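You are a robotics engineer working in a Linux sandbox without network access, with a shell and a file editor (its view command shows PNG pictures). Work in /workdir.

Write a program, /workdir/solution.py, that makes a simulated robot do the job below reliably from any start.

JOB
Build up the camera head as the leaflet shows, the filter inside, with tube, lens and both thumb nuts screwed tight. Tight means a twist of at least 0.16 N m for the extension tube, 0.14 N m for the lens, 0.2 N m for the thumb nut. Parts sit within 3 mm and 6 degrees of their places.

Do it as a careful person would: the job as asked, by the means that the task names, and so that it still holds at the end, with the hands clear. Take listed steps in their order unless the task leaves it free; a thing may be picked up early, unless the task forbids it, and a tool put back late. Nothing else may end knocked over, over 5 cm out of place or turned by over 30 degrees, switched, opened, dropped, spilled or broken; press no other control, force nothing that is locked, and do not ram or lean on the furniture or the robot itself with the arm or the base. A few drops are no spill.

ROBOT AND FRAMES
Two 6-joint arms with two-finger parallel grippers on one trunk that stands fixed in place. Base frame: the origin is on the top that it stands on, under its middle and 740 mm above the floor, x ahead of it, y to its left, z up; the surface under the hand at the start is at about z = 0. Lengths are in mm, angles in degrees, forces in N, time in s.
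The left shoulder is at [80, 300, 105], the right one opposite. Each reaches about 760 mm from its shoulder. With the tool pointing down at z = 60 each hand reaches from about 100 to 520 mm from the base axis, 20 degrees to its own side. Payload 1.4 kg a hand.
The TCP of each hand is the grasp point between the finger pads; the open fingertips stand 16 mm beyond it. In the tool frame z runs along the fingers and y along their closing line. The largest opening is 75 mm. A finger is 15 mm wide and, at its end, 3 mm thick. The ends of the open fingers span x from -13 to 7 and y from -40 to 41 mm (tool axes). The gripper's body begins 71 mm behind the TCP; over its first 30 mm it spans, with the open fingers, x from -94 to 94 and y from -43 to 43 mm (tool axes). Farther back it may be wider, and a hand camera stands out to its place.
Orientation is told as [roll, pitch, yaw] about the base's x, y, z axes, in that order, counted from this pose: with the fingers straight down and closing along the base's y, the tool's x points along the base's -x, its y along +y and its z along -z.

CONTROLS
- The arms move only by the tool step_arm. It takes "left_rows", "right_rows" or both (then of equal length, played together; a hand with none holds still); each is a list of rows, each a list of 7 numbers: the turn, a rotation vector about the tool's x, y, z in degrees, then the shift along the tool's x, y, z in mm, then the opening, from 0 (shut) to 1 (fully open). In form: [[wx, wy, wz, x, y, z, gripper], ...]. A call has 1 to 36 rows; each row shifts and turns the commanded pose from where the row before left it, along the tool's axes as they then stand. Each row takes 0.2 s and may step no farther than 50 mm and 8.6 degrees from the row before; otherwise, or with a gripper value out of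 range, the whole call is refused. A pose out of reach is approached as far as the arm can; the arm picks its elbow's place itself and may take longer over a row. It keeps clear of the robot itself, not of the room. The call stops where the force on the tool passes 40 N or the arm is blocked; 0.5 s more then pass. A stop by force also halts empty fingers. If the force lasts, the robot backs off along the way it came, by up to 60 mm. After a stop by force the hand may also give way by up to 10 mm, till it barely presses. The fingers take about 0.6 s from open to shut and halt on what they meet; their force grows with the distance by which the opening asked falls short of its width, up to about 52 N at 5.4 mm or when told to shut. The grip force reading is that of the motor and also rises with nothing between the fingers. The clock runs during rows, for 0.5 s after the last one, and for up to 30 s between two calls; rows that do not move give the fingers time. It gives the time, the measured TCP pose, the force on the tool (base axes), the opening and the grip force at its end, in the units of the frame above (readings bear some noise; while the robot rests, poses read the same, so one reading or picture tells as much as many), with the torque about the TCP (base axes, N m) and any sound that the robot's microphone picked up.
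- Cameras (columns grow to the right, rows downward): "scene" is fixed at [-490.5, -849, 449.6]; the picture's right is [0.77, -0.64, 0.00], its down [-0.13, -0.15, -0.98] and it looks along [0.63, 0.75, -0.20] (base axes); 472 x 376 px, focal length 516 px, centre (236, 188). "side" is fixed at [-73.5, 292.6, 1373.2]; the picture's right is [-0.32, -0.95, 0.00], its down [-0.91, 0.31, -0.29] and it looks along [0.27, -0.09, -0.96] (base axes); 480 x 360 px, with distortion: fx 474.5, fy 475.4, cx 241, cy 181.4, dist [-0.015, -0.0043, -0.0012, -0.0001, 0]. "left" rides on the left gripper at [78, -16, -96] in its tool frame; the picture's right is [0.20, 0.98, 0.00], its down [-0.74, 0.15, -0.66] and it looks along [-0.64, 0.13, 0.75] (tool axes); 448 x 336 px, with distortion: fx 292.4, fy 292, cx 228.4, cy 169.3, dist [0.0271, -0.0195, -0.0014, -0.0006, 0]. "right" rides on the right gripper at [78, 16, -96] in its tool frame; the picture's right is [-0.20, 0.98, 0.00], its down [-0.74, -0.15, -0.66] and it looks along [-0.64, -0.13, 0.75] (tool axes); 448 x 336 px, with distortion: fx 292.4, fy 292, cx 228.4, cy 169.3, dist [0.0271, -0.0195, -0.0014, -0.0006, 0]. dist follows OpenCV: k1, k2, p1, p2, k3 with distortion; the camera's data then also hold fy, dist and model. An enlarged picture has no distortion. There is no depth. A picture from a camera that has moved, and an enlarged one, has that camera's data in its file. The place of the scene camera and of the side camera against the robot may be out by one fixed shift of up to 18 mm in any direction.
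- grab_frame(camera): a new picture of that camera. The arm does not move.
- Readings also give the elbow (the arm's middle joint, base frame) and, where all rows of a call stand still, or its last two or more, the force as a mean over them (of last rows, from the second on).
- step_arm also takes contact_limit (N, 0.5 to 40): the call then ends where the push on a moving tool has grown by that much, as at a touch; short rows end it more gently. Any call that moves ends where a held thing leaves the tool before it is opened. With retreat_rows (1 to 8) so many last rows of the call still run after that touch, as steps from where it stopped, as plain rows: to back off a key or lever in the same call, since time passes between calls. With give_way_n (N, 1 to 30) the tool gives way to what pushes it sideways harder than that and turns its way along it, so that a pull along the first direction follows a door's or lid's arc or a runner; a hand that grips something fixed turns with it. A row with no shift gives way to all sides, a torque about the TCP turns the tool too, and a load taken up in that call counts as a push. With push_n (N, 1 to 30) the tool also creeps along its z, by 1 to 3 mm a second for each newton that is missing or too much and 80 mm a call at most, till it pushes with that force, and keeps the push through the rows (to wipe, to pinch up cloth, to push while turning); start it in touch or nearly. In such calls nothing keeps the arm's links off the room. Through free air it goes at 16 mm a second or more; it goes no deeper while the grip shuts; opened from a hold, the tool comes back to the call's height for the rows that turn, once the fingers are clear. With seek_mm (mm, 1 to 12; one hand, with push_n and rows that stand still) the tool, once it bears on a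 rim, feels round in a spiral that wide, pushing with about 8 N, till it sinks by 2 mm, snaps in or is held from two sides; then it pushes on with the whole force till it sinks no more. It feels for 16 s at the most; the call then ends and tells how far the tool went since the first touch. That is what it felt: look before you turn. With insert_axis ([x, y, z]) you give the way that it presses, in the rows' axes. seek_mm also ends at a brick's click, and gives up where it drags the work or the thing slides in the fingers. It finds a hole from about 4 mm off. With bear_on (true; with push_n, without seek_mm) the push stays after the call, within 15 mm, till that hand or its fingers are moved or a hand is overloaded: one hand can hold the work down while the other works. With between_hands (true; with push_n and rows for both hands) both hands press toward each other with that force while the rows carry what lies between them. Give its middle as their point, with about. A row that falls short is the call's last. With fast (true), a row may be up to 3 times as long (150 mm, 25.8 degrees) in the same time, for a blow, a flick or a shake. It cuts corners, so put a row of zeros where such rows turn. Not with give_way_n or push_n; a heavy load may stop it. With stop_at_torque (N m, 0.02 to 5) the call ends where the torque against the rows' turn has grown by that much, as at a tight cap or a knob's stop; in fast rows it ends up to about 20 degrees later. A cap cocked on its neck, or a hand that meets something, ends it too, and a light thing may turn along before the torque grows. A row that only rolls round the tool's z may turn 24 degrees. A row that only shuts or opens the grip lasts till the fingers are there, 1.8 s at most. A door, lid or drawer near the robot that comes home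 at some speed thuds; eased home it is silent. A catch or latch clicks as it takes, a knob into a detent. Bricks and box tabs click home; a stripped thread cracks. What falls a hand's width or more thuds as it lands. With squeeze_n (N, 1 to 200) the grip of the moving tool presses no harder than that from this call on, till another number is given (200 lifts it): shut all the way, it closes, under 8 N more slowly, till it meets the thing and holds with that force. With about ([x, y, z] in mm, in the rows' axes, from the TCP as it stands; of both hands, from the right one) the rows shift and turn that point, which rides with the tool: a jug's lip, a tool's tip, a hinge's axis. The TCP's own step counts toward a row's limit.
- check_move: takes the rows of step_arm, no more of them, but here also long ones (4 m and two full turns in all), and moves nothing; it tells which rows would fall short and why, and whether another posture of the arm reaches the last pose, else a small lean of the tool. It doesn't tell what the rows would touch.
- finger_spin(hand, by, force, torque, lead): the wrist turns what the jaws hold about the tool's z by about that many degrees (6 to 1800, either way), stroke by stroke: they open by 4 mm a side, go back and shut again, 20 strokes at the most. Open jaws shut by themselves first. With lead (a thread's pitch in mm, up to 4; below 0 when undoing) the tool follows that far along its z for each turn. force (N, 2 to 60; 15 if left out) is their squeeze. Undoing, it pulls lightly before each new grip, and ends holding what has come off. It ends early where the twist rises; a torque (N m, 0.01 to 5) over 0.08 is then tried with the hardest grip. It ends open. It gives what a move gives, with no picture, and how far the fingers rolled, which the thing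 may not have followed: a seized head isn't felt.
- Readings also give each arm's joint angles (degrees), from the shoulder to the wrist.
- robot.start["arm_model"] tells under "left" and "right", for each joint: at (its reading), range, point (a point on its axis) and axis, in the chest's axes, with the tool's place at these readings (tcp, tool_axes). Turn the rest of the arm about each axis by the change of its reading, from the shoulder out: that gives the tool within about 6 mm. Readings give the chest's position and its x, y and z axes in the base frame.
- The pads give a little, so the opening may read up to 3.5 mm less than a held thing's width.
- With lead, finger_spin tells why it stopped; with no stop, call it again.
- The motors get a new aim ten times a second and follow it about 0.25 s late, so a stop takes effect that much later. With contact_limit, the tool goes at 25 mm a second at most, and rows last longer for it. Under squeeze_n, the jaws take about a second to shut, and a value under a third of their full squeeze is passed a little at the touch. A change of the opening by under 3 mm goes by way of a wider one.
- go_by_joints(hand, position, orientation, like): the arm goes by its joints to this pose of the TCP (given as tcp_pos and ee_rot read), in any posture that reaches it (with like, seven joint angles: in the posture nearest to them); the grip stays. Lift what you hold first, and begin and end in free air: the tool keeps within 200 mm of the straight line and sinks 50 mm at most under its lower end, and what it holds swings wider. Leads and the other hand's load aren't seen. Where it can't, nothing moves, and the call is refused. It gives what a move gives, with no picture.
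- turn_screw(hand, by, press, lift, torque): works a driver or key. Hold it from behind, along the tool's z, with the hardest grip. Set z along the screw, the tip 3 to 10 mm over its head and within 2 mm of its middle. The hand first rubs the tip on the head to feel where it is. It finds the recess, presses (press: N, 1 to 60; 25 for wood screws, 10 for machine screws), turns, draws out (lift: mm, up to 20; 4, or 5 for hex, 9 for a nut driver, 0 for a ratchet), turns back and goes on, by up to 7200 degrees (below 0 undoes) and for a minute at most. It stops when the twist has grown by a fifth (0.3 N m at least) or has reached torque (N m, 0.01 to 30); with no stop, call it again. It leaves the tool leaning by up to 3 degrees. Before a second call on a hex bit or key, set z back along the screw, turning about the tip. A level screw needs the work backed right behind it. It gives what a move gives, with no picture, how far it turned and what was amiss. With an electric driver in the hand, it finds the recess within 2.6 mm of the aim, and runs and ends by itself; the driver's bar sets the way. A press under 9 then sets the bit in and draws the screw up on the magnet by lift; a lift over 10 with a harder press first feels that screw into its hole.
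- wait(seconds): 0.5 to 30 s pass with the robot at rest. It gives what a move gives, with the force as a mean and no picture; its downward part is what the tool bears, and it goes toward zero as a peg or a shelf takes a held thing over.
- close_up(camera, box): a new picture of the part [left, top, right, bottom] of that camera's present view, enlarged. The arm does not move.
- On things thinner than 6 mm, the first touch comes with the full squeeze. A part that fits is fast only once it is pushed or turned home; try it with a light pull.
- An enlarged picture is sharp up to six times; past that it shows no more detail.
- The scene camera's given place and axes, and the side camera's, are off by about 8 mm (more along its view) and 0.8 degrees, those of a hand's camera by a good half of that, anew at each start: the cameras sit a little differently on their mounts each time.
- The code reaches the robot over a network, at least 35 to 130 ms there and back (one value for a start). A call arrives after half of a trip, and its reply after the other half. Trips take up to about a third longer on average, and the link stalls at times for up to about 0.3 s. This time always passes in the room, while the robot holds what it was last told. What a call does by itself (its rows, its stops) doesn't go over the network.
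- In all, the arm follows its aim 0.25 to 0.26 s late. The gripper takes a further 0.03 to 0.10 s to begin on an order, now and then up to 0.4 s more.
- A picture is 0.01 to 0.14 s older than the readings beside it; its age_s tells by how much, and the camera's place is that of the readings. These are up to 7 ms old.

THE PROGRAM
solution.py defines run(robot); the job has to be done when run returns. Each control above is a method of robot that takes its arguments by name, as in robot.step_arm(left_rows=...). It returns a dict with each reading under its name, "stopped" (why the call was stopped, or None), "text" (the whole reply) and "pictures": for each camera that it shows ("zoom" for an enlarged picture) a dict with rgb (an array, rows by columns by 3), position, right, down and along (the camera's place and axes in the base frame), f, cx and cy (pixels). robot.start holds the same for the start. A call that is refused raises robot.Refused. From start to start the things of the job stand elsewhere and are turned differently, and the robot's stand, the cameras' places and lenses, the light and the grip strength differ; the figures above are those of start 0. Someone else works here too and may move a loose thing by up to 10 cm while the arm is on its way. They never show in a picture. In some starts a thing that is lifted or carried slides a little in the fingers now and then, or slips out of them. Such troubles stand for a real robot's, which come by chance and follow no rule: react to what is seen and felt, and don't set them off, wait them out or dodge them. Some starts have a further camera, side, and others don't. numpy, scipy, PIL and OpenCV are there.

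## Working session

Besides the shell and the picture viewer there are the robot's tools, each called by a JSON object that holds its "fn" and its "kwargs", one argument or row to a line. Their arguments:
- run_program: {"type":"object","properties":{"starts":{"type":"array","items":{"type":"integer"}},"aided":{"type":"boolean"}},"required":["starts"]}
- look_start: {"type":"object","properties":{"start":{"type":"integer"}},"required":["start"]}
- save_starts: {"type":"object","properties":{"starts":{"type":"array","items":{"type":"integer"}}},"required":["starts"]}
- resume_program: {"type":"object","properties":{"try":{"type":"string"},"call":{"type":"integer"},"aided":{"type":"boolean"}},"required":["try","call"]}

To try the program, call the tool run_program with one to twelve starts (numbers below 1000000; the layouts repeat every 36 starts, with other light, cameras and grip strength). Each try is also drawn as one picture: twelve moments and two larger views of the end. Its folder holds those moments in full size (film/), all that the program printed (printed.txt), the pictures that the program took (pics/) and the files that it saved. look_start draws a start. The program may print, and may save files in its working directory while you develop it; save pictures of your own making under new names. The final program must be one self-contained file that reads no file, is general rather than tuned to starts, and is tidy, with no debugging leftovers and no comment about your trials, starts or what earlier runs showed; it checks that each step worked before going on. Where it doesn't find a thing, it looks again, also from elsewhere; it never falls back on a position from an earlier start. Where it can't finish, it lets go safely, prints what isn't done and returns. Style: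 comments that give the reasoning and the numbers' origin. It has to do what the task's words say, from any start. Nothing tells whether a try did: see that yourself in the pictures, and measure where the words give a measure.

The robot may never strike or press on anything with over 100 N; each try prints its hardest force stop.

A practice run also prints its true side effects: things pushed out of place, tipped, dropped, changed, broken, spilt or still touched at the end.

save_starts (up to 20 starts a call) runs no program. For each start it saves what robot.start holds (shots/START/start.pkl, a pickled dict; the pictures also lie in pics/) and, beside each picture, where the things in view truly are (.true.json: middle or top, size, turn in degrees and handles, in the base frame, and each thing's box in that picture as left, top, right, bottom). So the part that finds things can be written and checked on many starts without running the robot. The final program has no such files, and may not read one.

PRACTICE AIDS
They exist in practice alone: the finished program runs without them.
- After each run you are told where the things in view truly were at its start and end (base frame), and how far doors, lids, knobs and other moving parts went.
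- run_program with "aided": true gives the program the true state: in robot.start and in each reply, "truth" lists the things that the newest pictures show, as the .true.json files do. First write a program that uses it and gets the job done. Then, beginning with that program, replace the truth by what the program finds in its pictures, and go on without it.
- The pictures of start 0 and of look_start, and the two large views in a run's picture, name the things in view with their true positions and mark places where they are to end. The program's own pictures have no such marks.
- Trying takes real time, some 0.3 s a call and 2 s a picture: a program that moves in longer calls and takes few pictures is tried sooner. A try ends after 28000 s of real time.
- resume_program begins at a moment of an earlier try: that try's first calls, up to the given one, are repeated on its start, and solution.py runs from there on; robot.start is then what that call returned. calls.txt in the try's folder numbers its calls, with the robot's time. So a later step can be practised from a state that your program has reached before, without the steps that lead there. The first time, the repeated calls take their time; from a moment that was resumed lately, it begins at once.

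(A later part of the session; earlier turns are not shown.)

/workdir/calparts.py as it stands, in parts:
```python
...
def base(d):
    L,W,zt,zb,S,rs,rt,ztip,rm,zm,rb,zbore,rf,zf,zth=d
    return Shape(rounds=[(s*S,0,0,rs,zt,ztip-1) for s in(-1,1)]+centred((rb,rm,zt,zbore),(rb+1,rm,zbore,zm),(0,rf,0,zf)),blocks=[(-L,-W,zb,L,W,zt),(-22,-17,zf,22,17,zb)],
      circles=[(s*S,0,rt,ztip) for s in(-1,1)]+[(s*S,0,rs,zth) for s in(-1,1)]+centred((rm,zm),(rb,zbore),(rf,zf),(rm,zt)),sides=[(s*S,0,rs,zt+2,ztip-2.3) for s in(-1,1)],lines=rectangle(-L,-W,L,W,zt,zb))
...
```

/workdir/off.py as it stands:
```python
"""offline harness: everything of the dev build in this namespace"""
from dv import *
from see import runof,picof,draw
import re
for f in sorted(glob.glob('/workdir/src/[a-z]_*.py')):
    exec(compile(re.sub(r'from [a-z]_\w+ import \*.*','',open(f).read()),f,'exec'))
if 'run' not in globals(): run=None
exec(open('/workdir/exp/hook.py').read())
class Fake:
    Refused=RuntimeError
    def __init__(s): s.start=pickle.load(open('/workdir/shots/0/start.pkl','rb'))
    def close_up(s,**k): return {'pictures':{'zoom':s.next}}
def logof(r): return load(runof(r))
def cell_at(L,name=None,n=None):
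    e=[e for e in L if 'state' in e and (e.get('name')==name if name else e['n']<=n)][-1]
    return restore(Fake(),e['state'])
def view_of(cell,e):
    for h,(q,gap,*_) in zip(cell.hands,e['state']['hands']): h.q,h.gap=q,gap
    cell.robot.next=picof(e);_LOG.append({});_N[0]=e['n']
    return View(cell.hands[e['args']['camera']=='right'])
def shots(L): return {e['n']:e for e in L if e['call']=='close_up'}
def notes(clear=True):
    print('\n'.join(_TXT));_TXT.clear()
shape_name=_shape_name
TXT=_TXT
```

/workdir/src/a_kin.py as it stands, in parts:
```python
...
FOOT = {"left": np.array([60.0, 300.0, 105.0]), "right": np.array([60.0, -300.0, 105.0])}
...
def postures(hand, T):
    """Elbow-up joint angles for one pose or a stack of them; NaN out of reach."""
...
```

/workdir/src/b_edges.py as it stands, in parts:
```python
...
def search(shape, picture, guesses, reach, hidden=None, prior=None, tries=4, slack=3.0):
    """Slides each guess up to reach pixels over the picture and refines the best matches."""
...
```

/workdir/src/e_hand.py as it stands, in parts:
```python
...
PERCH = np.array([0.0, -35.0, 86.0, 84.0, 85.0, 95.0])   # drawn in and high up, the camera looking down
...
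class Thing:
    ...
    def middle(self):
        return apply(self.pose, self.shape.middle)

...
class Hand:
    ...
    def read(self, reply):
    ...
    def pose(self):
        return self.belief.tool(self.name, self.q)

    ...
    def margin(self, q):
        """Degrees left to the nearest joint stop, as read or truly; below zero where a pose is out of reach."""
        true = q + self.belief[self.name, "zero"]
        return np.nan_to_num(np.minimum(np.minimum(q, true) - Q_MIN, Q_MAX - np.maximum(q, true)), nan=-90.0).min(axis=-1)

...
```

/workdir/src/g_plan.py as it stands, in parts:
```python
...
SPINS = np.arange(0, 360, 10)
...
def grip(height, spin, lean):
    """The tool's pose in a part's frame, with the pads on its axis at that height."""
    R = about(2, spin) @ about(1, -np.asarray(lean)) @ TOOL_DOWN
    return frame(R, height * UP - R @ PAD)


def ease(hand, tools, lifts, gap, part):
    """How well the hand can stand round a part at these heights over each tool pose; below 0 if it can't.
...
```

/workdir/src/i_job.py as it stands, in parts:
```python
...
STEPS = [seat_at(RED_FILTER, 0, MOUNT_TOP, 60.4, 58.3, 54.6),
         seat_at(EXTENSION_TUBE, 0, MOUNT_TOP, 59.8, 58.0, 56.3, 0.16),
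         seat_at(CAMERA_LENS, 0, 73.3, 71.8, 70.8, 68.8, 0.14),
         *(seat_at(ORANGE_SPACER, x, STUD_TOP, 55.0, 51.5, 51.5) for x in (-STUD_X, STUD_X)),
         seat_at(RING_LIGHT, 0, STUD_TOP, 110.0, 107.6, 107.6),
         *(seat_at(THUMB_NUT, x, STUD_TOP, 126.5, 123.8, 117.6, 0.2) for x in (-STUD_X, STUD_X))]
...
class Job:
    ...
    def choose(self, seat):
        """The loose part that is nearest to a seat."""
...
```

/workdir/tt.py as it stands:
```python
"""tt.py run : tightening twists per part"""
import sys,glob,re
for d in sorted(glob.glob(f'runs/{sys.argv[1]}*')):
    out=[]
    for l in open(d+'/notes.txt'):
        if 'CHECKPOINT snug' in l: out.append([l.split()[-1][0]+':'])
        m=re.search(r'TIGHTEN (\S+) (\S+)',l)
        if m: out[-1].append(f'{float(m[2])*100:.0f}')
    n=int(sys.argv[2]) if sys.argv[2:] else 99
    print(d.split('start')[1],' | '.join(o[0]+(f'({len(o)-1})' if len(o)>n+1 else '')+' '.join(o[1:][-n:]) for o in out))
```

{"fn": "run_program", "kwargs": {
  "starts": [120,121,122,123,124,125,126,127,128,129,130,131]
}}

```text
start 120: the program ran to its end; ended at 2225 s after 1081 calls; force stops 0; side effects: none; picture: runs/022_start120/film.png
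truly, at the start (base frame, mm): red filter middle [316.0, 55.0, 5.0], turned -1.0 degrees; ring light middle [389.0, -43.0, 8.0], turned -21.0 degrees; spacer middle [498.0, 306.0, 28.0], turned -56.0 degrees; spacer middle [517.0, 44.0, 28.0], turned 154.0 degrees; extension tube middle [464.0, 137.0, 9.0], turned 34.0 degrees; lens middle [297.0, 160.0, 19.0], turned -35.0 degrees; thumb nut middle [235.0, -123.0, 8.0], turned -124.0 degrees; thumb nut middle [333.0, -178.0, 8.0], turned -169.0 degrees; optics board middle [370.0, 270.0, 11.0], turned -90.0 degrees; light rest middle [410.0, -170.0, 6.0], turned -90.0 degrees; leaflet middle [662.0, 113.0, 133.0], turned -97.0 degrees; box of nitrile gloves middle [690.0, 580.0, 33.0], turned -86.0 degrees
truly, at the end (base frame, mm): red filter middle [370.0, 50.0, 59.0], turned -54.0 degrees; ring light middle [370.0, 50.0, 116.0], turned 90.0 degrees; spacer middle [370.0, 106.0, 80.0], turned -86.0 degrees; spacer middle [370.0, -6.0, 80.0], turned -173.0 degrees; extension tube middle [370.0, 50.0, 65.0], turned -81.0 degrees; lens middle [370.0, 50.0, 88.0], turned -95.0 degrees; thumb nut middle [370.0, 106.0, 125.0], turned -99.0 degrees; thumb nut middle [370.0, -6.0, 125.0], turned -96.0 degrees; optics board middle [370.0, 270.0, 11.0], turned -90.0 degrees; light rest middle [410.0, -170.0, 6.0], turned -90.0 degrees
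the filter does not go in; trying again
the filter has shifted too far in the fingers; trying again
the filter has shifted too far in the fingers; trying again
the filter does not go in; trying again
the filter is not where it was; trying again
the right arm has no free way; trying again
the ring light is not where it was; trying again
[1081 2225s] end real 1853.15 cpu 189.67

start 121: the program ran to its end; ended at 1071 s after 512 calls; force stops 0; side effects: none; picture: runs/022_start121/film.png
truly, at the start (base frame, mm): red filter middle [368.0, 76.0, 5.0], turned 81.0 degrees; ring light middle [252.0, -320.0, 17.0], turned -164.0 degrees; spacer middle [317.0, 92.0, 28.0], turned 136.0 degrees; spacer middle [256.0, 78.0, 28.0], turned 76.0 degrees; extension tube middle [224.0, -89.0, 9.0], turned -176.0 degrees; lens middle [169.0, 92.0, 19.0], turned 72.0 degrees; thumb nut middle [424.0, -98.0, 8.0], turned -118.0 degrees; thumb nut middle [281.0, 32.0, 8.0], turned -43.0 degrees; optics board middle [320.0, 220.0, 11.0], turned -90.0 degrees; light rest middle [295.0, -269.0, 6.0], turned -107.0 degrees; leaflet middle [606.0, -107.0, 133.0], turned -98.0 degrees; box of nitrile gloves middle [640.0, 530.0, 33.0], turned -86.0 degrees
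truly, at the end (base frame, mm): red filter middle [320.0, 0.0, 59.0], turned -158.0 degrees; ring light middle [320.0, 0.0, 116.0], turned -90.0 degrees; spacer middle [320.0, -56.0, 80.0], turned 168.0 degrees; spacer middle [320.0, 56.0, 80.0], turned -2.0 degrees; extension tube middle [320.0, 0.0, 65.0], turned -166.0 degrees; lens middle [320.0, 0.0, 88.0], turned 179.0 degrees; thumb nut middle [424.0, -98.0, 8.0], turned -118.0 degrees; thumb nut middle [281.0, 32.0, 8.0], turned -43.0 degrees; optics board middle [320.0, 220.0, 11.0], turned -90.0 degrees; light rest middle [295.0, -269.0, 6.0], turned -107.0 degrees
the jaws did not shut squarely on the filter; trying again
no hand can move the thumb nut; trying again
no hand can move the thumb nut; trying again
no hand can move the thumb nut; trying again
no hand can move the thumb nut; trying again
no hand can move the thumb nut; trying again
no hand can move the thumb nut; trying again
no hand can move the thumb nut; trying again
no hand can move the thumb nut; trying again
Stopped: no hand can move the thumb nut. Not built in: thumb nut, thumb nut.
[512 1071s] end real 992.25 cpu 139.81

start 122: the program ran to its end; ended at 1504 s after 660 calls; force stops 0; side effects: none; picture: runs/022_start122/film.png
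truly, at the start (base frame, mm): red filter middle [540.0, 308.0, 5.0], turned -160.0 degrees; ring light middle [298.0, -82.0, 15.0], turned 72.0 degrees; spacer middle [353.0, 139.0, 34.0], turned 82.0 degrees; spacer middle [470.0, -83.0, 28.0], turned -142.0 degrees; extension tube middle [221.0, 210.0, 9.0], turned -29.0 degrees; lens middle [363.0, 287.0, 19.0], turned -97.0 degrees; thumb nut middle [253.0, -342.0, 8.0], turned 127.0 degrees; thumb nut middle [495.0, -333.0, 8.0], turned -31.0 degrees; light rest middle [308.0, -160.0, 6.0], turned -113.0 degrees; optics board middle [349.0, 120.0, 11.0], turned -86.0 degrees; leaflet middle [642.0, -175.0, 133.0], turned -94.0 degrees; box of nitrile gloves middle [690.0, 480.0, 33.0], turned -86.0 degrees
truly, at the end (base frame, mm): red filter middle [370.0, -50.0, 59.0], turned -151.0 degrees; ring light middle [370.0, -50.0, 116.0], turned 90.0 degrees; spacer middle [371.0, 6.0, 80.0], turned 145.0 degrees; spacer middle [370.0, -106.0, 80.0], turned -162.0 degrees; extension tube middle [370.0, -50.0, 65.0], turned -20.0 degrees; lens middle [370.0, -50.0, 88.0], turned -82.0 degrees; thumb nut middle [370.0, 6.0, 125.0], turned 100.0 degrees; thumb nut middle [370.0, -106.0, 125.0], turned -41.0 degrees; light rest middle [308.0, -160.0, 6.0], turned -114.0 degrees; optics board middle [349.0, 120.0, 11.0], turned -86.0 degrees
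[660 1504s] end real 1271.45 cpu 83.23

start 123: the program ran to its end; ended at 380 s after 135 calls; force stops 0; side effects: none; picture: runs/022_start123/film.png
truly, at the start (base frame, mm): red filter middle [126.0, 207.0, 5.0], turned 6.0 degrees; ring light middle [315.0, 6.0, 11.0], turned 72.0 degrees; spacer middle [367.0, 186.0, 28.0], turned 42.0 degrees; spacer middle [190.0, 230.0, 28.0], turned 111.0 degrees; extension tube middle [213.0, 158.0, 9.0], turned 49.0 degrees; lens middle [114.0, 437.0, 19.0], turned -8.0 degrees; thumb nut middle [193.0, 13.0, 8.0], turned -152.0 degrees; thumb nut middle [440.0, -193.0, 8.0], turned -121.0 degrees; optics board middle [320.0, 320.0, 11.0], turned -90.0 degrees; light rest middle [360.0, -120.0, 6.0], turned -90.0 degrees; leaflet middle [529.0, 123.0, 133.0], turned -89.0 degrees; box of nitrile gloves middle [640.0, 630.0, 33.0], turned -86.0 degrees
truly, at the end (base frame, mm): red filter middle [126.0, 207.0, 5.0], turned 6.0 degrees; ring light middle [315.0, 6.0, 11.0], turned 72.0 degrees; spacer middle [367.0, 186.0, 28.0], turned 42.0 degrees; spacer middle [190.0, 230.0, 28.0], turned 111.0 degrees; extension tube middle [213.0, 158.0, 9.0], turned 49.0 degrees; lens middle [114.0, 437.0, 19.0], turned -8.0 degrees; thumb nut middle [193.0, 13.0, 8.0], turned -152.0 degrees; thumb nut middle [440.0, -193.0, 8.0], turned -121.0 degrees; optics board middle [320.0, 320.0, 11.0], turned -90.0 degrees; light rest middle [360.0, -120.0, 6.0], turned -90.0 degrees; leaflet middle [529.0, 123.0, 133.0], turned -89.0 degrees
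no hand can move the filter; trying again
no hand can move the filter; trying again
no hand can move the filter; trying again
no hand can move the filter; trying again
no hand can move the filter; trying again
no hand can move the filter; trying again
no hand can move the filter; trying again
no hand can move the filter; trying again
Stopped: no hand can move the filter. Not built in: filter, extension tube, lens, spacer, spacer, ring light, thumb nut, thumb nut.
[135 380s] end real 494.84 cpu 89.16

start 124: the program ran to its end; ended at 1411 s after 616 calls; force stops 0; side effects: none; picture: runs/022_start124/film.png
truly, at the start (base frame, mm): red filter middle [434.0, 202.0, 5.0], turned -138.0 degrees; ring light middle [384.0, -86.0, 16.0], turned 113.0 degrees; spacer middle [156.0, 134.0, 28.0], turned 49.0 degrees; spacer middle [430.0, 76.0, 28.0], turned -172.0 degrees; extension tube middle [256.0, 140.0, 9.0], turned -51.0 degrees; lens middle [441.0, 338.0, 16.0], turned -112.0 degrees; thumb nut middle [360.0, 188.0, 8.0], turned 70.0 degrees; thumb nut middle [158.0, -124.0, 8.0], turned 108.0 degrees; optics board middle [331.0, 346.0, 11.0], turned -113.0 degrees; light rest middle [403.0, -120.0, 6.0], turned -105.0 degrees; leaflet middle [605.0, 131.0, 133.0], turned -90.0 degrees; box of nitrile gloves middle [640.0, 630.0, 33.0], turned -86.0 degrees
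truly, at the end (base frame, mm): red filter middle [320.0, 100.0, 59.0], turned 172.0 degrees; ring light middle [320.0, 100.0, 116.0], turned 90.0 degrees; spacer middle [320.0, 156.0, 80.0], turned 19.0 degrees; spacer middle [320.0, 44.0, 80.0], turned -122.0 degrees; extension tube middle [320.0, 100.0, 65.0], turned -131.0 degrees; lens middle [320.0, 100.0, 88.0], turned -26.0 degrees; thumb nut middle [320.0, 44.0, 125.0], turned 55.0 degrees; thumb nut middle [320.0, 156.0, 125.0], turned 27.0 degrees; optics board middle [331.0, 346.0, 11.0], turned -113.0 degrees; light rest middle [403.0, -121.0, 6.0], turned -105.0 degrees
[616 1411s] end real 1299.27 cpu 81.64

start 125: the program ran to its end; ended at 1703 s after 736 calls; force stops 0; side effects: none; picture: runs/022_start125/film.png
truly, at the start (base frame, mm): red filter middle [431.0, 589.0, 5.0], turned 9.0 degrees; ring light middle [384.0, 124.0, 16.0], turned 55.0 degrees; spacer middle [407.0, 509.0, 28.0], turned -127.0 degrees; spacer middle [274.0, 433.0, 34.0], turned 46.0 degrees; extension tube middle [203.0, 178.0, 9.0], turned -95.0 degrees; lens middle [305.0, 276.0, 19.0], turned 144.0 degrees; thumb nut middle [351.0, -136.0, 8.0], turned 178.0 degrees; thumb nut middle [286.0, 126.0, 8.0], turned -11.0 degrees; optics board middle [304.0, 430.0, 11.0], turned -85.0 degrees; light rest middle [357.0, 44.0, 6.0], turned -98.0 degrees
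truly, at the end (base frame, mm): red filter middle [370.0, 200.0, 59.0], turned 131.0 degrees; ring light middle [370.0, 200.0, 116.0], turned 90.0 degrees; spacer middle [370.0, 256.0, 80.0], turned -137.0 degrees; spacer middle [370.0, 144.0, 80.0], turned 18.0 degrees; extension tube middle [370.0, 200.0, 65.0], turned -69.0 degrees; lens middle [370.0, 200.0, 88.0], turned 130.0 degrees; thumb nut middle [370.0, 256.0, 125.0], turned 139.0 degrees; thumb nut middle [370.0, 144.0, 125.0], turned 31.0 degrees; optics board middle [304.0, 430.0, 11.0], turned -85.0 degrees; light rest middle [356.0, 41.0, 6.0], turned -97.0 degrees
the extension tube is not where it was; trying again
the right arm has no free way; trying again
no hand can move the ring light; trying again
the left arm has no free way; trying again
[736 1703s] end real 1445.74 cpu 136.87

start 126: the program ran to its end; ended at 1019 s after 446 calls; force stops 0; side effects: none; picture: runs/022_start126/film.png
truly, at the start (base frame, mm): red filter middle [484.0, 25.0, 5.0], turned 92.0 degrees; ring light middle [256.0, -102.0, 8.0], turned 150.0 degrees; spacer middle [228.0, 21.0, 28.0], turned 130.0 degrees; spacer middle [347.0, 305.0, 28.0], turned -19.0 degrees; extension tube middle [114.0, 21.0, 9.0], turned 146.0 degrees; lens middle [223.0, 146.0, 19.0], turned 24.0 degrees; thumb nut middle [418.0, -6.0, 8.0], turned 23.0 degrees; thumb nut middle [323.0, -264.0, 8.0], turned -135.0 degrees; light rest middle [410.0, -270.0, 6.0], turned -90.0 degrees; optics board middle [370.0, 170.0, 11.0], turned -90.0 degrees; leaflet middle [660.0, -123.0, 133.0], turned -96.0 degrees; box of nitrile gloves middle [690.0, 480.0, 33.0], turned -86.0 degrees
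truly, at the end (base frame, mm): red filter middle [370.0, -50.0, 59.0], turned 100.0 degrees; ring light middle [370.0, -50.0, 116.0], turned -90.0 degrees; spacer middle [370.0, -106.0, 80.0], turned -160.0 degrees; spacer middle [370.0, 6.0, 80.0], turned -48.0 degrees; extension tube middle [370.0, -50.0, 65.0], turned 170.0 degrees; lens middle [370.0, -50.0, 88.0], turned -28.0 degrees; thumb nut middle [418.0, -6.0, 8.0], turned 23.0 degrees; thumb nut middle [323.0, -264.0, 8.0], turned -135.0 degrees; light rest middle [410.0, -270.0, 6.0], turned -90.0 degrees; optics board middle [370.0, 170.0, 11.0], turned -90.0 degrees
no hand can move the thumb nut; trying again
no hand can move the thumb nut; trying again
no hand can move the thumb nut; trying again
no hand can move the thumb nut; trying again
no hand can move the thumb nut; trying again
no hand can move the thumb nut; trying again
no hand can move the thumb nut; trying again
no hand can move the thumb nut; trying again
Stopped: no hand can move the thumb nut. Not built in: thumb nut, thumb nut.
[446 1019s] end real 950.16 cpu 125.65

start 127: the program ran to its end; ended at 1549 s after 640 calls; force stops 0; side effects: none; picture: runs/022_start127/film.png
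truly, at the start (base frame, mm): red filter middle [138.0, 124.0, 5.0], turned 98.0 degrees; ring light middle [296.0, -67.0, 8.0], turned 177.0 degrees; spacer middle [393.0, 65.0, 28.0], turned 11.0 degrees; spacer middle [287.0, 146.0, 28.0], turned 82.0 degrees; extension tube middle [388.0, 277.0, 9.0], turned 86.0 degrees; lens middle [158.0, -9.0, 19.0], turned -5.0 degrees; thumb nut middle [338.0, 129.0, 8.0], turned 88.0 degrees; thumb nut middle [141.0, 40.0, 8.0], turned 178.0 degrees; optics board middle [270.0, 270.0, 11.0], turned -90.0 degrees; light rest middle [310.0, -170.0, 6.0], turned -90.0 degrees; leaflet middle [550.0, 84.0, 133.0], turned -85.0 degrees; box of nitrile gloves middle [590.0, 580.0, 33.0], turned -86.0 degrees
truly, at the end (base frame, mm): red filter middle [270.0, 50.0, 59.0], turned 110.0 degrees; ring light middle [270.0, 50.0, 116.0], turned 90.0 degrees; spacer middle [270.0, -6.0, 80.0], turned -31.0 degrees; spacer middle [270.0, 106.0, 80.0], turned 152.0 degrees; extension tube middle [270.0, 50.0, 65.0], turned -60.0 degrees; lens middle [270.0, 50.0, 88.0], turned -8.0 degrees; thumb nut middle [270.0, 106.0, 125.0], turned 87.0 degrees; thumb nut middle [270.0, -6.0, 125.0], turned -152.0 degrees; optics board middle [270.0, 270.0, 11.0], turned -90.0 degrees; light rest middle [310.0, -170.0, 6.0], turned -90.0 degrees; leaflet middle [550.0, 84.0, 133.0], turned -85.0 degrees
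the lens is not where it was; trying again
[640 1549s] end real 1338.89 cpu 90.95

start 128: the program ran to its end; ended at 359 s after 131 calls; force stops 0; side effects: none; picture: runs/022_start128/film.png
truly, at the start (base frame, mm): red filter middle [134.0, 231.0, 5.0], turned 153.0 degrees; ring light middle [114.0, 149.0, 8.0], turned -15.0 degrees; spacer middle [209.0, 392.0, 28.0], turned 175.0 degrees; spacer middle [316.0, 559.0, 28.0], turned 156.0 degrees; extension tube middle [419.0, 445.0, 13.0], turned -36.0 degrees; lens middle [272.0, 248.0, 19.0], turned 69.0 degrees; thumb nut middle [319.0, 42.0, 8.0], turned -176.0 degrees; thumb nut middle [388.0, 99.0, 8.0], turned -21.0 degrees; optics board middle [344.0, 387.0, 11.0], turned -102.0 degrees; light rest middle [310.0, -70.0, 6.0], turned -90.0 degrees; leaflet middle [544.0, 51.0, 133.0], turned -88.0 degrees; box of nitrile gloves middle [590.0, 680.0, 33.0], turned -86.0 degrees
truly, at the end (base frame, mm): red filter middle [134.0, 231.0, 5.0], turned 153.0 degrees; ring light middle [114.0, 149.0, 8.0], turned -15.0 degrees; spacer middle [209.0, 392.0, 28.0], turned 175.0 degrees; spacer middle [316.0, 559.0, 28.0], turned 156.0 degrees; extension tube middle [419.0, 445.0, 13.0], turned -36.0 degrees; lens middle [272.0, 248.0, 19.0], turned 69.0 degrees; thumb nut middle [319.0, 42.0, 8.0], turned -176.0 degrees; thumb nut middle [388.0, 99.0, 8.0], turned -21.0 degrees; light rest middle [310.0, -70.0, 6.0], turned -90.0 degrees; optics board middle [344.0, 387.0, 11.0], turned -102.0 degrees; leaflet middle [544.0, 51.0, 133.0], turned -88.0 degrees
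no hand can move the filter; trying again
no hand can move the filter; trying again
no hand can move the filter; trying again
no hand can move the filter; trying again
no hand can move the filter; trying again
no hand can move the filter; trying again
no hand can move the filter; trying again
no hand can move the filter; trying again
Stopped: no hand can move the filter. Not built in: filter, extension tube, lens, spacer, spacer, ring light, thumb nut, thumb nut.
[131 359s] end real 474.91 cpu 80.45

start 129: the program ran to its end; ended at 1520 s after 650 calls; force stops 0; side effects: none; picture: runs/022_start129/film.png
truly, at the start (base frame, mm): red filter middle [260.0, 115.0, 5.0], turned 122.0 degrees; ring light middle [363.0, -332.0, 8.0], turned 178.0 degrees; spacer middle [483.0, -105.0, 28.0], turned -137.0 degrees; spacer middle [373.0, -65.0, 28.0], turned 110.0 degrees; extension tube middle [178.0, -77.0, 9.0], turned 159.0 degrees; lens middle [255.0, -207.0, 19.0], turned -179.0 degrees; thumb nut middle [267.0, -119.0, 8.0], turned -174.0 degrees; thumb nut middle [428.0, -208.0, 8.0], turned 93.0 degrees; light rest middle [356.0, -418.0, 6.0], turned -114.0 degrees; optics board middle [370.0, 70.0, 11.0], turned -90.0 degrees; leaflet middle [632.0, -146.0, 133.0], turned -87.0 degrees; box of nitrile gloves middle [690.0, 380.0, 33.0], turned -86.0 degrees
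truly, at the end (base frame, mm): red filter middle [370.0, -150.0, 59.0], turned 120.0 degrees; ring light middle [370.0, -150.0, 116.0], turned -90.0 degrees; spacer middle [370.0, -94.0, 80.0], turned -71.0 degrees; spacer middle [370.0, -206.0, 80.0], turned 66.0 degrees; extension tube middle [370.0, -150.0, 65.0], turned 79.0 degrees; lens middle [370.0, -150.0, 88.0], turned 92.0 degrees; thumb nut middle [370.0, -94.0, 125.0], turned -171.0 degrees; thumb nut middle [370.0, -206.0, 125.0], turned 140.0 degrees; light rest middle [356.0, -418.0, 6.0], turned -114.0 degrees; optics board middle [370.0, 70.0, 11.0], turned -90.0 degrees
the spacer is not where it was; trying again
[650 1520s] end real 1385.04 cpu 95.95

start 130: the program ran to its end; ended at 1411 s after 619 calls; force stops 0; side effects: none; picture: runs/022_start130/film.png
truly, at the start (base frame, mm): red filter middle [467.0, 262.0, 5.0], turned 33.0 degrees; ring light middle [312.0, -272.0, 20.0], turned 83.0 degrees; spacer middle [146.0, 48.0, 28.0], turned -56.0 degrees; spacer middle [220.0, -70.0, 28.0], turned 172.0 degrees; extension tube middle [279.0, -101.0, 9.0], turned 165.0 degrees; lens middle [223.0, -9.0, 19.0], turned 129.0 degrees; thumb nut middle [227.0, -220.0, 8.0], turned 129.0 degrees; thumb nut middle [462.0, -139.0, 8.0], turned 58.0 degrees; light rest middle [305.0, -306.0, 6.0], turned -98.0 degrees; optics board middle [370.0, 170.0, 11.0], turned -90.0 degrees; leaflet middle [651.0, 63.0, 133.0], turned -96.0 degrees; box of nitrile gloves middle [690.0, 480.0, 33.0], turned -86.0 degrees
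truly, at the end (base frame, mm): red filter middle [370.0, -50.0, 59.0], turned 81.0 degrees; ring light middle [370.0, -50.0, 116.0], turned 90.0 degrees; spacer middle [370.0, 6.0, 80.0], turned 31.0 degrees; spacer middle [370.0, -106.0, 80.0], turned -129.0 degrees; extension tube middle [370.0, -50.0, 65.0], turned -56.0 degrees; lens middle [370.0, -50.0, 88.0], turned 79.0 degrees; thumb nut middle [370.0, 6.0, 125.0], turned 47.0 degrees; thumb nut middle [370.0, -106.0, 125.0], turned 28.0 degrees; light rest middle [305.0, -306.0, 6.0], turned -98.0 degrees; optics board middle [370.0, 170.0, 11.0], turned -90.0 degrees
[619 1411s] end real 1223.79 cpu 84.52

start 131: the program ran to its end; ended at 1402 s after 633 calls; force stops 0; side effects: none; picture: runs/022_start131/film.png
truly, at the start (base frame, mm): red filter middle [157.0, 187.0, 5.0], turned -102.0 degrees; ring light middle [233.0, -19.0, 8.0], turned -62.0 degrees; spacer middle [486.0, 186.0, 28.0], turned 57.0 degrees; spacer middle [282.0, 89.0, 28.0], turned 6.0 degrees; extension tube middle [222.0, 295.0, 9.0], turned 134.0 degrees; lens middle [494.0, 135.0, 19.0], turned -2.0 degrees; thumb nut middle [369.0, -42.0, 8.0], turned -95.0 degrees; thumb nut middle [457.0, 40.0, 8.0], turned 107.0 degrees; optics board middle [370.0, 320.0, 11.0], turned -90.0 degrees; light rest middle [410.0, -120.0, 6.0], turned -90.0 degrees; leaflet middle [637.0, 69.0, 133.0], turned -91.0 degrees
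truly, at the end (base frame, mm): red filter middle [370.0, 100.0, 59.0], turned -73.0 degrees; ring light middle [370.0, 100.0, 116.0], turned -90.0 degrees; spacer middle [371.0, 156.0, 80.0], turned -14.0 degrees; spacer middle [370.0, 44.0, 80.0], turned -17.0 degrees; extension tube middle [370.0, 100.0, 65.0], turned 11.0 degrees; lens middle [370.0, 100.0, 88.0], turned 30.0 degrees; thumb nut middle [370.0, 44.0, 125.0], turned -118.0 degrees; thumb nut middle [370.0, 156.0, 125.0], turned 135.0 degrees; optics board middle [370.0, 320.0, 11.0], turned -90.0 degrees; light rest middle [410.0, -120.0, 6.0], turned -90.0 degrees
[633 1402s] end real 1259.90 cpu 80.17
```

```bash
cd /workdir && python3 tt.py 022 3 | cut -c1-120; python3 ins.py 022 | grep -v inside; sed -n 1,134p src/a_kin.py | grep -nE "^(Q_M|FOOT|SHOULDER|UPPER|FOREARM|MIRROR|[A-Z_, ]+ =)"; cat > t31.py <<'E'
from off import *
def last_cell(r,n=None):
    L=logof(r)
    if n is None: n=int(re.search(r'\[(\d+) \d+s\] TROUBLE no hand',open(f'runs/{r}/notes.txt').read())[1])
    cell=cell_at(L,n=n);cell.unmapped.clear()
    for h in cell.hands: h.q=PERCH;h.gap=75
    return cell
def why(cell,part,leans=np.arange(-45,56,5)):
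    for hand in cell.hands:
        T=part.pose@grip(part.kind.grip_height,SPINS,leans[:,None]);gap=part.kind.width+7
        q=hand.postures(T.reshape(-1,4,4));m=np.minimum(hand.margin(q),np.nan_to_num(q[:,2])-22).reshape(T.shape[:2])
        print('  ',hand.name,'dist',np.linalg.norm((part.middle-FOOT[hand.name])[:2]).round(),' '.join(f'{l}:{a}/{b}/{c}' for l,a,b,c in zip(leans,(m>2).sum(1),(ease(hand,T,(0,),gap,part)>0).sum(1),(ease(hand,T,(0,12,26,45),gap,part)>0).sum(1)) if a))
if __name__=='__main__':
  for r,k in (('022_start121',6),('022_start126',6),('022_start123',0),('022_start128',0),('022_start125',5)):
    cell=last_cell(r);seat=STEPS[k];job=Job.__new__(Job);job.cell=cell;part=job.choose(seat);print(r,part.middle.round(),cell.base.middle.round(),[round(cell.belief[h.name,'zero'][3],1) for h in cell.hands]);why(cell,part)
E
python3 t31.py
```

```text
120 t:(8)32 56 59 | l:(10)18 41 62 | n:(14)45 52 58 | n:(11)43 51 54
121 t:(7)40 63 71 | l:(11)24 37 71
122 t:(15)4 6 7 | t:(8)33 57 60 | l:(9)32 54 84 | n:(13)45 55 55 | n:(11)45 55 61
123 
124 t:(7)37 44 46 | l:(6)29 48 42 | n:(10)51 41 47 | n:(11)38 48 47
125 t:(7)31 48 47 | l:(7)29 68 65 | n:(10)34 47 47 | n:(10)41 47 47
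126 t:(7)36 59 61 | l:(7)38 68 57
127 t:(10)31 76 85 | l:(7)31 79 61 | n:(11)44 51 57 | n:(12)45 48 52
128 
129 t:(7)30 56 54 | l:(6)34 50 56 | n:(12)46 51 57 | n:(13)37 48 53
130 t:(9)33 76 84 | l:(7)38 74 57 | n:(11)43 48 51 | n:(11)46 54 55
131 t:(7)34 66 67 | l:(8)36 73 95 | n:(13)46 51 52 | n:(12)46 51 54
filter 0.2 0.3F14!@120 0.3 0.3 0.4 0.5 0.5 0.5F14!@120 0.7 0.8 0.8 0.9 0.9F14!@120 1.0 1.0 1.7F2@131
extension tube 0.1 0.1 0.4 0.4 0.6 0.8 1.0 1.1 2.2
lens 0.3 0.3 0.4 0.6 0.6 0.6 0.6 0.9 0.9 1.0
spacer 0.1 0.2 0.2 0.3 0.3 0.3 0.3 0.4 0.4 0.4 0.5 0.7 0.7 0.8 0.9 0.9 1.0 1.0 1.8 2.2F14@122
ring light 0.2 0.3 0.8 0.8 0.8 0.8 0.9 1.1 1.2
thumb nut 0.2 0.4 0.4 0.5 0.5 0.6 0.6 0.6 0.6 0.6 0.8 0.8 0.8 1.0 1.7
8:UP = np.array([0.0, 0.0, 1.0])
9:TOOL_DOWN = np.diag([-1.0, 1.0, -1.0])
10:MIRROR = {"left": -1.0, "right": 1.0}
13:FOOT = {"left": np.array([60.0, 300.0, 105.0]), "right": np.array([60.0, -300.0, 105.0])}
14:SHOULDER, UPPER_ARM, FOREARM, FOREARM_KINK, WRIST = 20.0, 264.0, 252.24, 13.76, 74.0
15:TCP_FROM_WRIST = np.array([44.0, 0.0, 166.3])
16:Q_MIN = np.array([-148.0, -88.0, 2.0, -88.0, 2.0, -118.0])
17:Q_MAX = np.array([173.0, 118.0, 175.0, 88.0, 178.0, 118.0])
52:    R = np.eye(3) if R is None else R[..., :3, :3]
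53:    T = np.zeros(np.broadcast_shapes(R.shape[:-2], np.shape(p)[:-1]) + (4, 4))
86:    R = np.zeros(np.shape(a) + (3, 3))
97:    R = about(2, m * swing)
101:    R = R @ about(1, lift + elbow + pitch - 180) @ about(0, -m * (nod - 90)) @ about(2, -m * roll) @ TOOL_DOWN
112:    R = T[..., :3, :3]
022_start121 [273.  37.   8.] [312.   5.  65.] [np.float64(3.4), np.float64(-0.6)]
   left dist 339.0 -45:13/0/0 -40:15/0/0 -35:16/6/6 -30:18/6/5 -25:22/6/5 -20:26/3/2 -15:26/1/0 -10:26/0/0 -5:25/0/0 0:24/0/0 5:24/0/0 10:24/0/0 15:23/0/0 20:22/0/0 25:22/0/0 30:21/0/0 35:20/0/0 40:20/0/0 45:18/0/0 50:18/0/0 55:17/0/0
   right dist 399.0 -45:10/0/0 -40:10/0/0 -35:12/3/2 -30:12/4/4 -25:14/4/4 -20:14/5/5 -15:18/0/0 -10:23/0/0 -5:24/0/0 0:24/0/0 5:24/0/0 10:24/0/0 15:23/0/0 20:22/0/0 25:22/0/0 30:21/0/0 35:20/0/0 40:20/0/0 45:19/0/0 50:18/0/0 55:18/0/0
022_start126 [422. -16.   7.] [374. -58.  65.] [np.float64(-3.2), np.float64(0.8)]
   left dist 480.0 -45:7/0/0 -40:8/0/0 -35:8/3/2 -30:8/3/2 -25:8/2/1 -20:7/2/1 -15:7/0/0 -10:8/0/0 -5:8/0/0 0:10/0/0 5:24/0/0 10:24/0/0 15:21/0/0 20:20/0/0 25:18/0/0 30:18/0/0 35:18/0/0 40:18/0/0 45:18/0/0 50:17/0/0 55:16/0/0
   right dist 460.0 -45:8/0/0 -40:8/0/0 -35:9/2/1 -30:8/2/1 -25:9/2/0 -20:9/2/0 -15:10/1/0 -10:11/1/0 -5:13/0/0 0:22/0/0 5:24/0/0 10:23/0/0 15:23/0/0 20:22/0/0 25:21/0/0 30:20/0/0 35:19/0/0 40:19/0/0 45:18/0/0 50:18/0/0 55:17/0/0
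022_start123 [132. 209.   3.] [327. 104.  65.] [np.float64(-0.9), np.float64(-3.2)]
   left dist 116.0 -45:33/0/0 -40:33/0/0 -35:34/3/3 -30:34/1/1 -25:34/1/1 -20:33/1/1 -15:32/1/1 -10:30/0/0 -5:28/0/0 0:27/0/0 5:26/0/0 10:24/0/0 15:22/0/0 20:21/0/0 25:19/0/0 30:18/0/0 35:16/0/0 40:14/0/0 45:10/0/0 50:7/0/0 55:1/0/0
   right dist 514.0 -45:5/0/0 -40:6/0/0 -35:6/0/0 -30:6/0/0 -25:6/0/0 -20:6/0/0 -15:6/0/0 -10:5/0/0 -5:4/0/0 0:3/0/0 15:15/0/0 20:16/0/0 25:16/0/0 30:17/0/0 35:17/0/0 40:17/0/0 45:16/0/0 50:16/0/0 55:16/0/0
022_start128 [135. 229.   4.] [272. 148.  65.] [np.float64(-0.8), np.float64(-0.2)]
   left dist 103.0 -45:34/0/0 -40:34/0/0 -35:34/0/0 -30:34/0/0 -25:33/1/1 -20:34/1/1 -15:33/0/0 -10:31/0/0 -5:29/0/0 0:28/0/0 5:26/0/0 10:24/0/0 15:23/0/0 20:21/0/0 25:19/0/0 30:17/0/0 35:15/0/0 40:11/0/0 45:8/0/0 50:1/0/0
   right dist 535.0 -45:4/0/0 -40:4/0/0 -35:4/0/0 -30:4/0/0 -25:4/0/0 -20:4/0/0 -15:3/0/0 -10:3/0/0 -5:2/0/0 20:12/0/0 25:14/0/0 30:15/0/0 35:15/0/0 40:15/0/0 45:15/0/0 50:15/0/0 55:15/0/0Traceback (most recent call last):
  File "/workdir/t31.py", line 15, in <module>
    cell=last_cell(r);seat=STEPS[k];job=Job.__new__(Job);job.cell=cell;part=job.choose(seat);print(r,part.middle.round(),cell.base.middle.round(),[round(cell.belief[h.name,'zero'][3],1) for h in cell.hands]);why(cell,part)
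                                                                            ~~~~~~~~~~^^^^^^
  File "/workdir/src/i_job.py", line 59, in choose
    part = min(loose, key=lambda thing: np.linalg.norm(thing.middle - place), default=None) or self.survey.find(seat.kind)
                                                                                               ^^^^^^^^^^^
AttributeError: 'Job' object has no attribute 'survey'
```

```bash
cd /workdir; ls; wc -l src/*; cat build.py
```

```text
aq.py
ba.py
ba2.py
ba2a.py
ba3.py
bak_src_1
bak_src_2
bases.pkl
build.py
cal1.pkl
cal_base.py
cal_fing.py
caldim.py
calls.py
calparts.py
dims.py
drift.py
dv.py
ed.py
exp
ins.py
ins2.py
layouts.py
mont.py
nt
obs.pkl
obs012.pkl
off.py
pics
runs
see.py
shots
solution.py
src
start0
t1.py
t10.py
t11.py
t12.py
t13.py
t14.py
t15.py
t16.py
t17.py
t2.py
t20.py
t21.py
t22.py
t23.py
t24.py
t25.py
t26.py
t27.py
t28.py
t29.py
t3.py
t30.py
t31.py
t4.py
t5.py
t6.py
t7.py
t8.py
t9.py
top.txt
tt.py
v
  134 src/a_kin.py
  231 src/b_edges.py
   95 src/c_shapes.py
  109 src/d_belief.py
  264 src/e_hand.py
  422 src/f_see.py
  150 src/g_plan.py
  301 src/h_work.py
  147 src/i_job.py
 1853 total
"""build.py [exp/file.py]  -> solution.py ; without an argument builds the final program"""
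import sys,glob,re
dev=sys.argv[1:]
imports=[];body=[]
for f in sorted(glob.glob('/workdir/src/[a-z]_*.py')):
    part=[]
    for line in open(f):
        if re.match(r'from [a-z]_\w+ import \*',line): continue
        if line.rstrip().endswith('#DEV') and not dev: continue
        if re.match(r'(from \S+ )?import ',line): imports.append(line); continue
        part.append(line)
    body.append(''.join(part).strip('\n')+'\n')
froms={};plain=set()
for l in imports:
    m=re.match(r'from (\S+) import (.*)',l)
    if m: froms.setdefault(m[1],set()).update(x.strip() for x in m[2].split(','))
    else: plain.add(l)
F=lambda ms:''.join(f"from {m} import {', '.join(sorted(froms[m]))}\n" for m in sorted(ms))
head=F(m for m in froms if not m.startswith('scipy'))+'\n'+''.join(sorted(plain))+F(m for m in froms if m.startswith('scipy'))
try: doc=open('/workdir/src/header.txt').read()
except FileNotFoundError: doc=''
text=doc+head+'\n'+'\n\n'.join(body)
if dev: text+=''.join('\n\n'+open(f).read() for f in dev+['/workdir/exp/hook.py'])
open('/workdir/solution.py','w').write(text)
compile(text,'solution.py','exec');print(len(text.splitlines()),'lines')
```

```bash
cd /workdir; cat src/g_plan.py
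```

```text
from f_see import *  #DEV


# ----------------------------------------------------------------------------
# Choosing grips. A part is taken across its diameter. The tool may lean about
# the closing line, as the wrist can't hold it upright when it is high or far out.
# With a lean of 50 degrees or more, a part that lies can be set down standing.
# ----------------------------------------------------------------------------
PAD = np.array([0.5, 0.0, 12.0])   # middle of the pads just behind the fingertips, in the tool's frame
SPINS = np.arange(0, 360, 10)
LEANS = np.arange(-5, 41, 5)
HOVER = 45.0
LOOSE = 7.0   # by so much the jaws open to let go


@dataclass(eq=False)
class Seat:
    """Where a part goes. Heights are counted from there."""
    kind: Kind
    pose: np.ndarray     # in the camera base's frame
    entry: float = 0.0   # here the part first meets its rim or stud
    inside: float = 9.0  # below this it has surely gone in
    rest: float = 0.0    # this far it can be lowered in the fingers
    twist: float = 0.0   # N m that make it tight, if it is screwed


@dataclass
class Plan:
    hand: Hand
    seat: Seat
    grip: np.ndarray   # the tool in the part's frame
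    opening: float
    end: np.ndarray    # the tool's pose with the part seated
    worth: float


def grip(height, spin, lean):
    """The tool's pose in a part's frame, with the pads on its axis at that height."""
    R = about(2, spin) @ about(1, -np.asarray(lean)) @ TOOL_DOWN
    return frame(R, height * UP - R @ PAD)


def ease(hand, tools, lifts, gap, part):
    """How well the hand can stand round a part at these heights over each tool pose; below 0 if it can't.

    Clearance counts up to 12 mm, distance from the joint stops up to 15 degrees.
    """
    flat = tools.reshape(-1, 4, 4)
    q = np.array([hand.postures(shifted(flat, lift * UP)) for lift in lifts])
    margin = np.minimum(hand.margin(q), np.nan_to_num(q[..., 2]) - 22).min(axis=0)   # at 14 degrees the elbow is straight
    room, usable = np.full(len(flat), 12.0), margin > 2
    balls = gripper_balls(hand.name, round(gap))
    # Over the bench, the gripper needs more room the farther from its tips, for an error in its lean.
    usable &= (apply(flat, balls[:, :3])[..., 2] - balls[:, 3] - 0.04 * (FINGER_END - balls[:, 2])).min(axis=1) + min(lifts) > 0.5
    for at_lift in q:
        if usable.any():
            room[usable] = np.minimum(room[usable], hand.clearance(at_lift[usable], gap, [part], bench=False))
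            usable &= room > 1
    worth = np.sqrt(room.clip(0, 12) / 12) + 0.5 * np.sqrt(margin.clip(0, 15) / 15)
    for tool in hand.shunned:
        alike = np.einsum("nij,ij->n", flat[:, :3, :3], tool[:3, :3]) > 1 + 2 * np.cos(np.radians(25))
        worth -= 0.2 * (alike & (np.linalg.norm(flat[:, :3, 3] - tool[:3, 3], axis=1) < 30))
    return np.where(usable, worth, -9).reshape(tools.shape[:-2])


def plan_strokes(hand, part, seat):
    """The longest free stroke round a part on its thread: its worth, the lean, and the spins from start to end."""
    spins, kind, best = np.arange(0, 360, 4), part.kind, (0, None, None)
    tools = hand.cell.base.pose @ seat.pose @ grip(kind.grip_height, spins, LEANS[:, None])
    free = ease(hand, tools, (0, seat.rest + 1), kind.width + LOOSE, part) > 1.0
    way_in = ease(hand, tools, seat.rest + np.linspace(15, HOVER, 3), kind.width + LOOSE, part) > 0.7
    for lean, row, entries in zip(LEANS, free, way_in):
        for first in np.nonzero(row & ~np.roll(row, 1))[0]:
            count = np.argmin(np.roll(row, -first)) - 1
            middle, span = spins[first] + 2 * count, min(4 * count, 160)
            worth = span * (1 - 0.012 * abs(lean)) * np.roll(entries, -first)[count // 2]
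            if worth > best[0]:
                best = worth, lean, middle + np.linspace(span / 2, -span / 2, 2 * int(span / 16) + 3)
    return best


def ease_at(hand, part, seat, ends):
    """How well the hand can lower a part to its seat, for each of the tool's poses there. Upright is best."""
    lifts = np.linspace(seat.rest + 3, seat.entry + 20, int(seat.entry / 25) + 2)
    return ease(hand, ends, lifts, part.kind.width + LOOSE, part) - 0.4 * np.arccos(np.clip(-ends[..., 2, 2], -1, 1))


def plan_move(hand, part, seats):
    """For each seat, the best way for that hand to bring the part there."""
    kind = part.kind
    leans = LEANS if part.pose[2, 2] > 0.8 else np.arange(-180, 180, 5)
    height = kind.grip_height
    if part.pose[2, 2] < -0.8:   # pads that are less than 9 mm over the bench leave the tool little room to lean
        height = min(height, kind.shape.corners[:, 2].max() - 9)
    elif part.pose[2, 2] < 0.8:   # held far from its middle, a lying part would droop
        height = min(height, kind.shape.middle[2] + 2)
    grips = grip(height, SPINS, leans[:, None])
    openings = np.minimum(kind.width + np.array([16, LOOSE]), WIDEST)   # narrower where there's little room
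    taking = np.array([ease(hand, part.pose @ grips, (0, 12, 26, HOVER), opening, part) - cost
                       for opening, cost in zip(openings, (0, 0.15))])
    plans = []
    for seat in seats:
        ends = hand.cell.base.pose @ seat.pose @ grips
        worth = taking.max(axis=0)[:, :, None] + ease_at(hand, part, seat, ends)[:, None, :]
        if kind is RING_LIGHT:   # it fits two ways round only, and is held best square to its arms
            worth -= 9 * ((SPINS[:, None] - SPINS) % 180 != 0) + 9 * (abs(wrap(SPINS, 180)) > 45) + 0.004 * abs(wrap(SPINS, 180))
        lean, take, put = np.unravel_index(worth.argmax(), worth.shape)
        plans.append(Plan(hand, seat, grips[lean, take], openings[taking[:, lean, take].argmax()], ends[lean, put], worth.max()))
    return plans


def spare_places(cell, part, hands):
    """Places on the bench with room round them, and within easy reach of these hands."""
    others = [thing for thing in cell.things if thing is not part]
    room = np.minimum(room_on_map(others, 5), room_on_map(others, PLATE_TOP)) - part.shape.reach
    strain = sum(((np.linalg.norm(MAP - FOOT[hand.name][:2], axis=-1) - 350) / 130) ** 2 for hand in hands)
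    in_front = (MAP[..., 0] > 130) & (abs(MAP[..., 1]) < 400)
    score = np.where(in_front & (room > 20), np.minimum(room, 90) / 25 - strain, -9)
    return [np.r_[MAP[row, column], 0] for value, row, column in peaks(score, 3, 50) if value > -9]


def plan_next(cell, part, seat):
    """The next move toward the seat: right there if a hand can, else upright to a better place on the bench.

    A part that can't be stood up as it is gets laid on its side first, its top toward the robot;
    one that is upside down may be let go 10 degrees short of that, from where it settles on its rim.
    """
    def best(plans):
        return max(plans, key=lambda plan: plan.worth)

    def stop_at(place, yaw=0, tilt=0):
        return Seat(part.kind, inv(cell.base.pose) @ resting(part.kind, about(2, yaw) @ about(1, tilt), place))

    plans = [plan_move(hand, part, [seat])[0] for hand in cell.hands]
    for tilt, hands in product((0, 90, 100), [cell.hands] + [[hand] for hand in cell.hands]):
        if best(plans).worth > (0 if tilt else 2.0 if len(hands) > 1 else 0.5):
            break
        yaws = (120, 180, 240) if tilt or part.kind is RING_LIGHT else (0,)
        stops = [stop_at(place, yaw, tilt) for place in spare_places(cell, part, hands) for yaw in yaws]
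        for stop, *firsts in zip(stops, *(plan_move(hand, part, stops) for hand in hands)):
            first, there = best(firsts), Thing(part.shape, cell.base.pose @ stop.pose, part.kind)
            if first.worth - 0.6 > max(best(plans).worth, 0):
                goals = [seat, stop_at(there.middle)] if tilt else [seat]
                second = best(plan for hand in cell.hands for plan in plan_move(hand, there, goals))
                first.worth = min(first.worth, second.worth) - 0.6   # a second grip has to be worth its risk
                plans.append(first)
    note('plans', [(p.hand.name, round(p.worth, 2)) for p in plans])  #DEV
    if best(plans).worth < 0:
        raise Trouble(f"no hand can move the {part.kind.name}")
    return best(plans)
```

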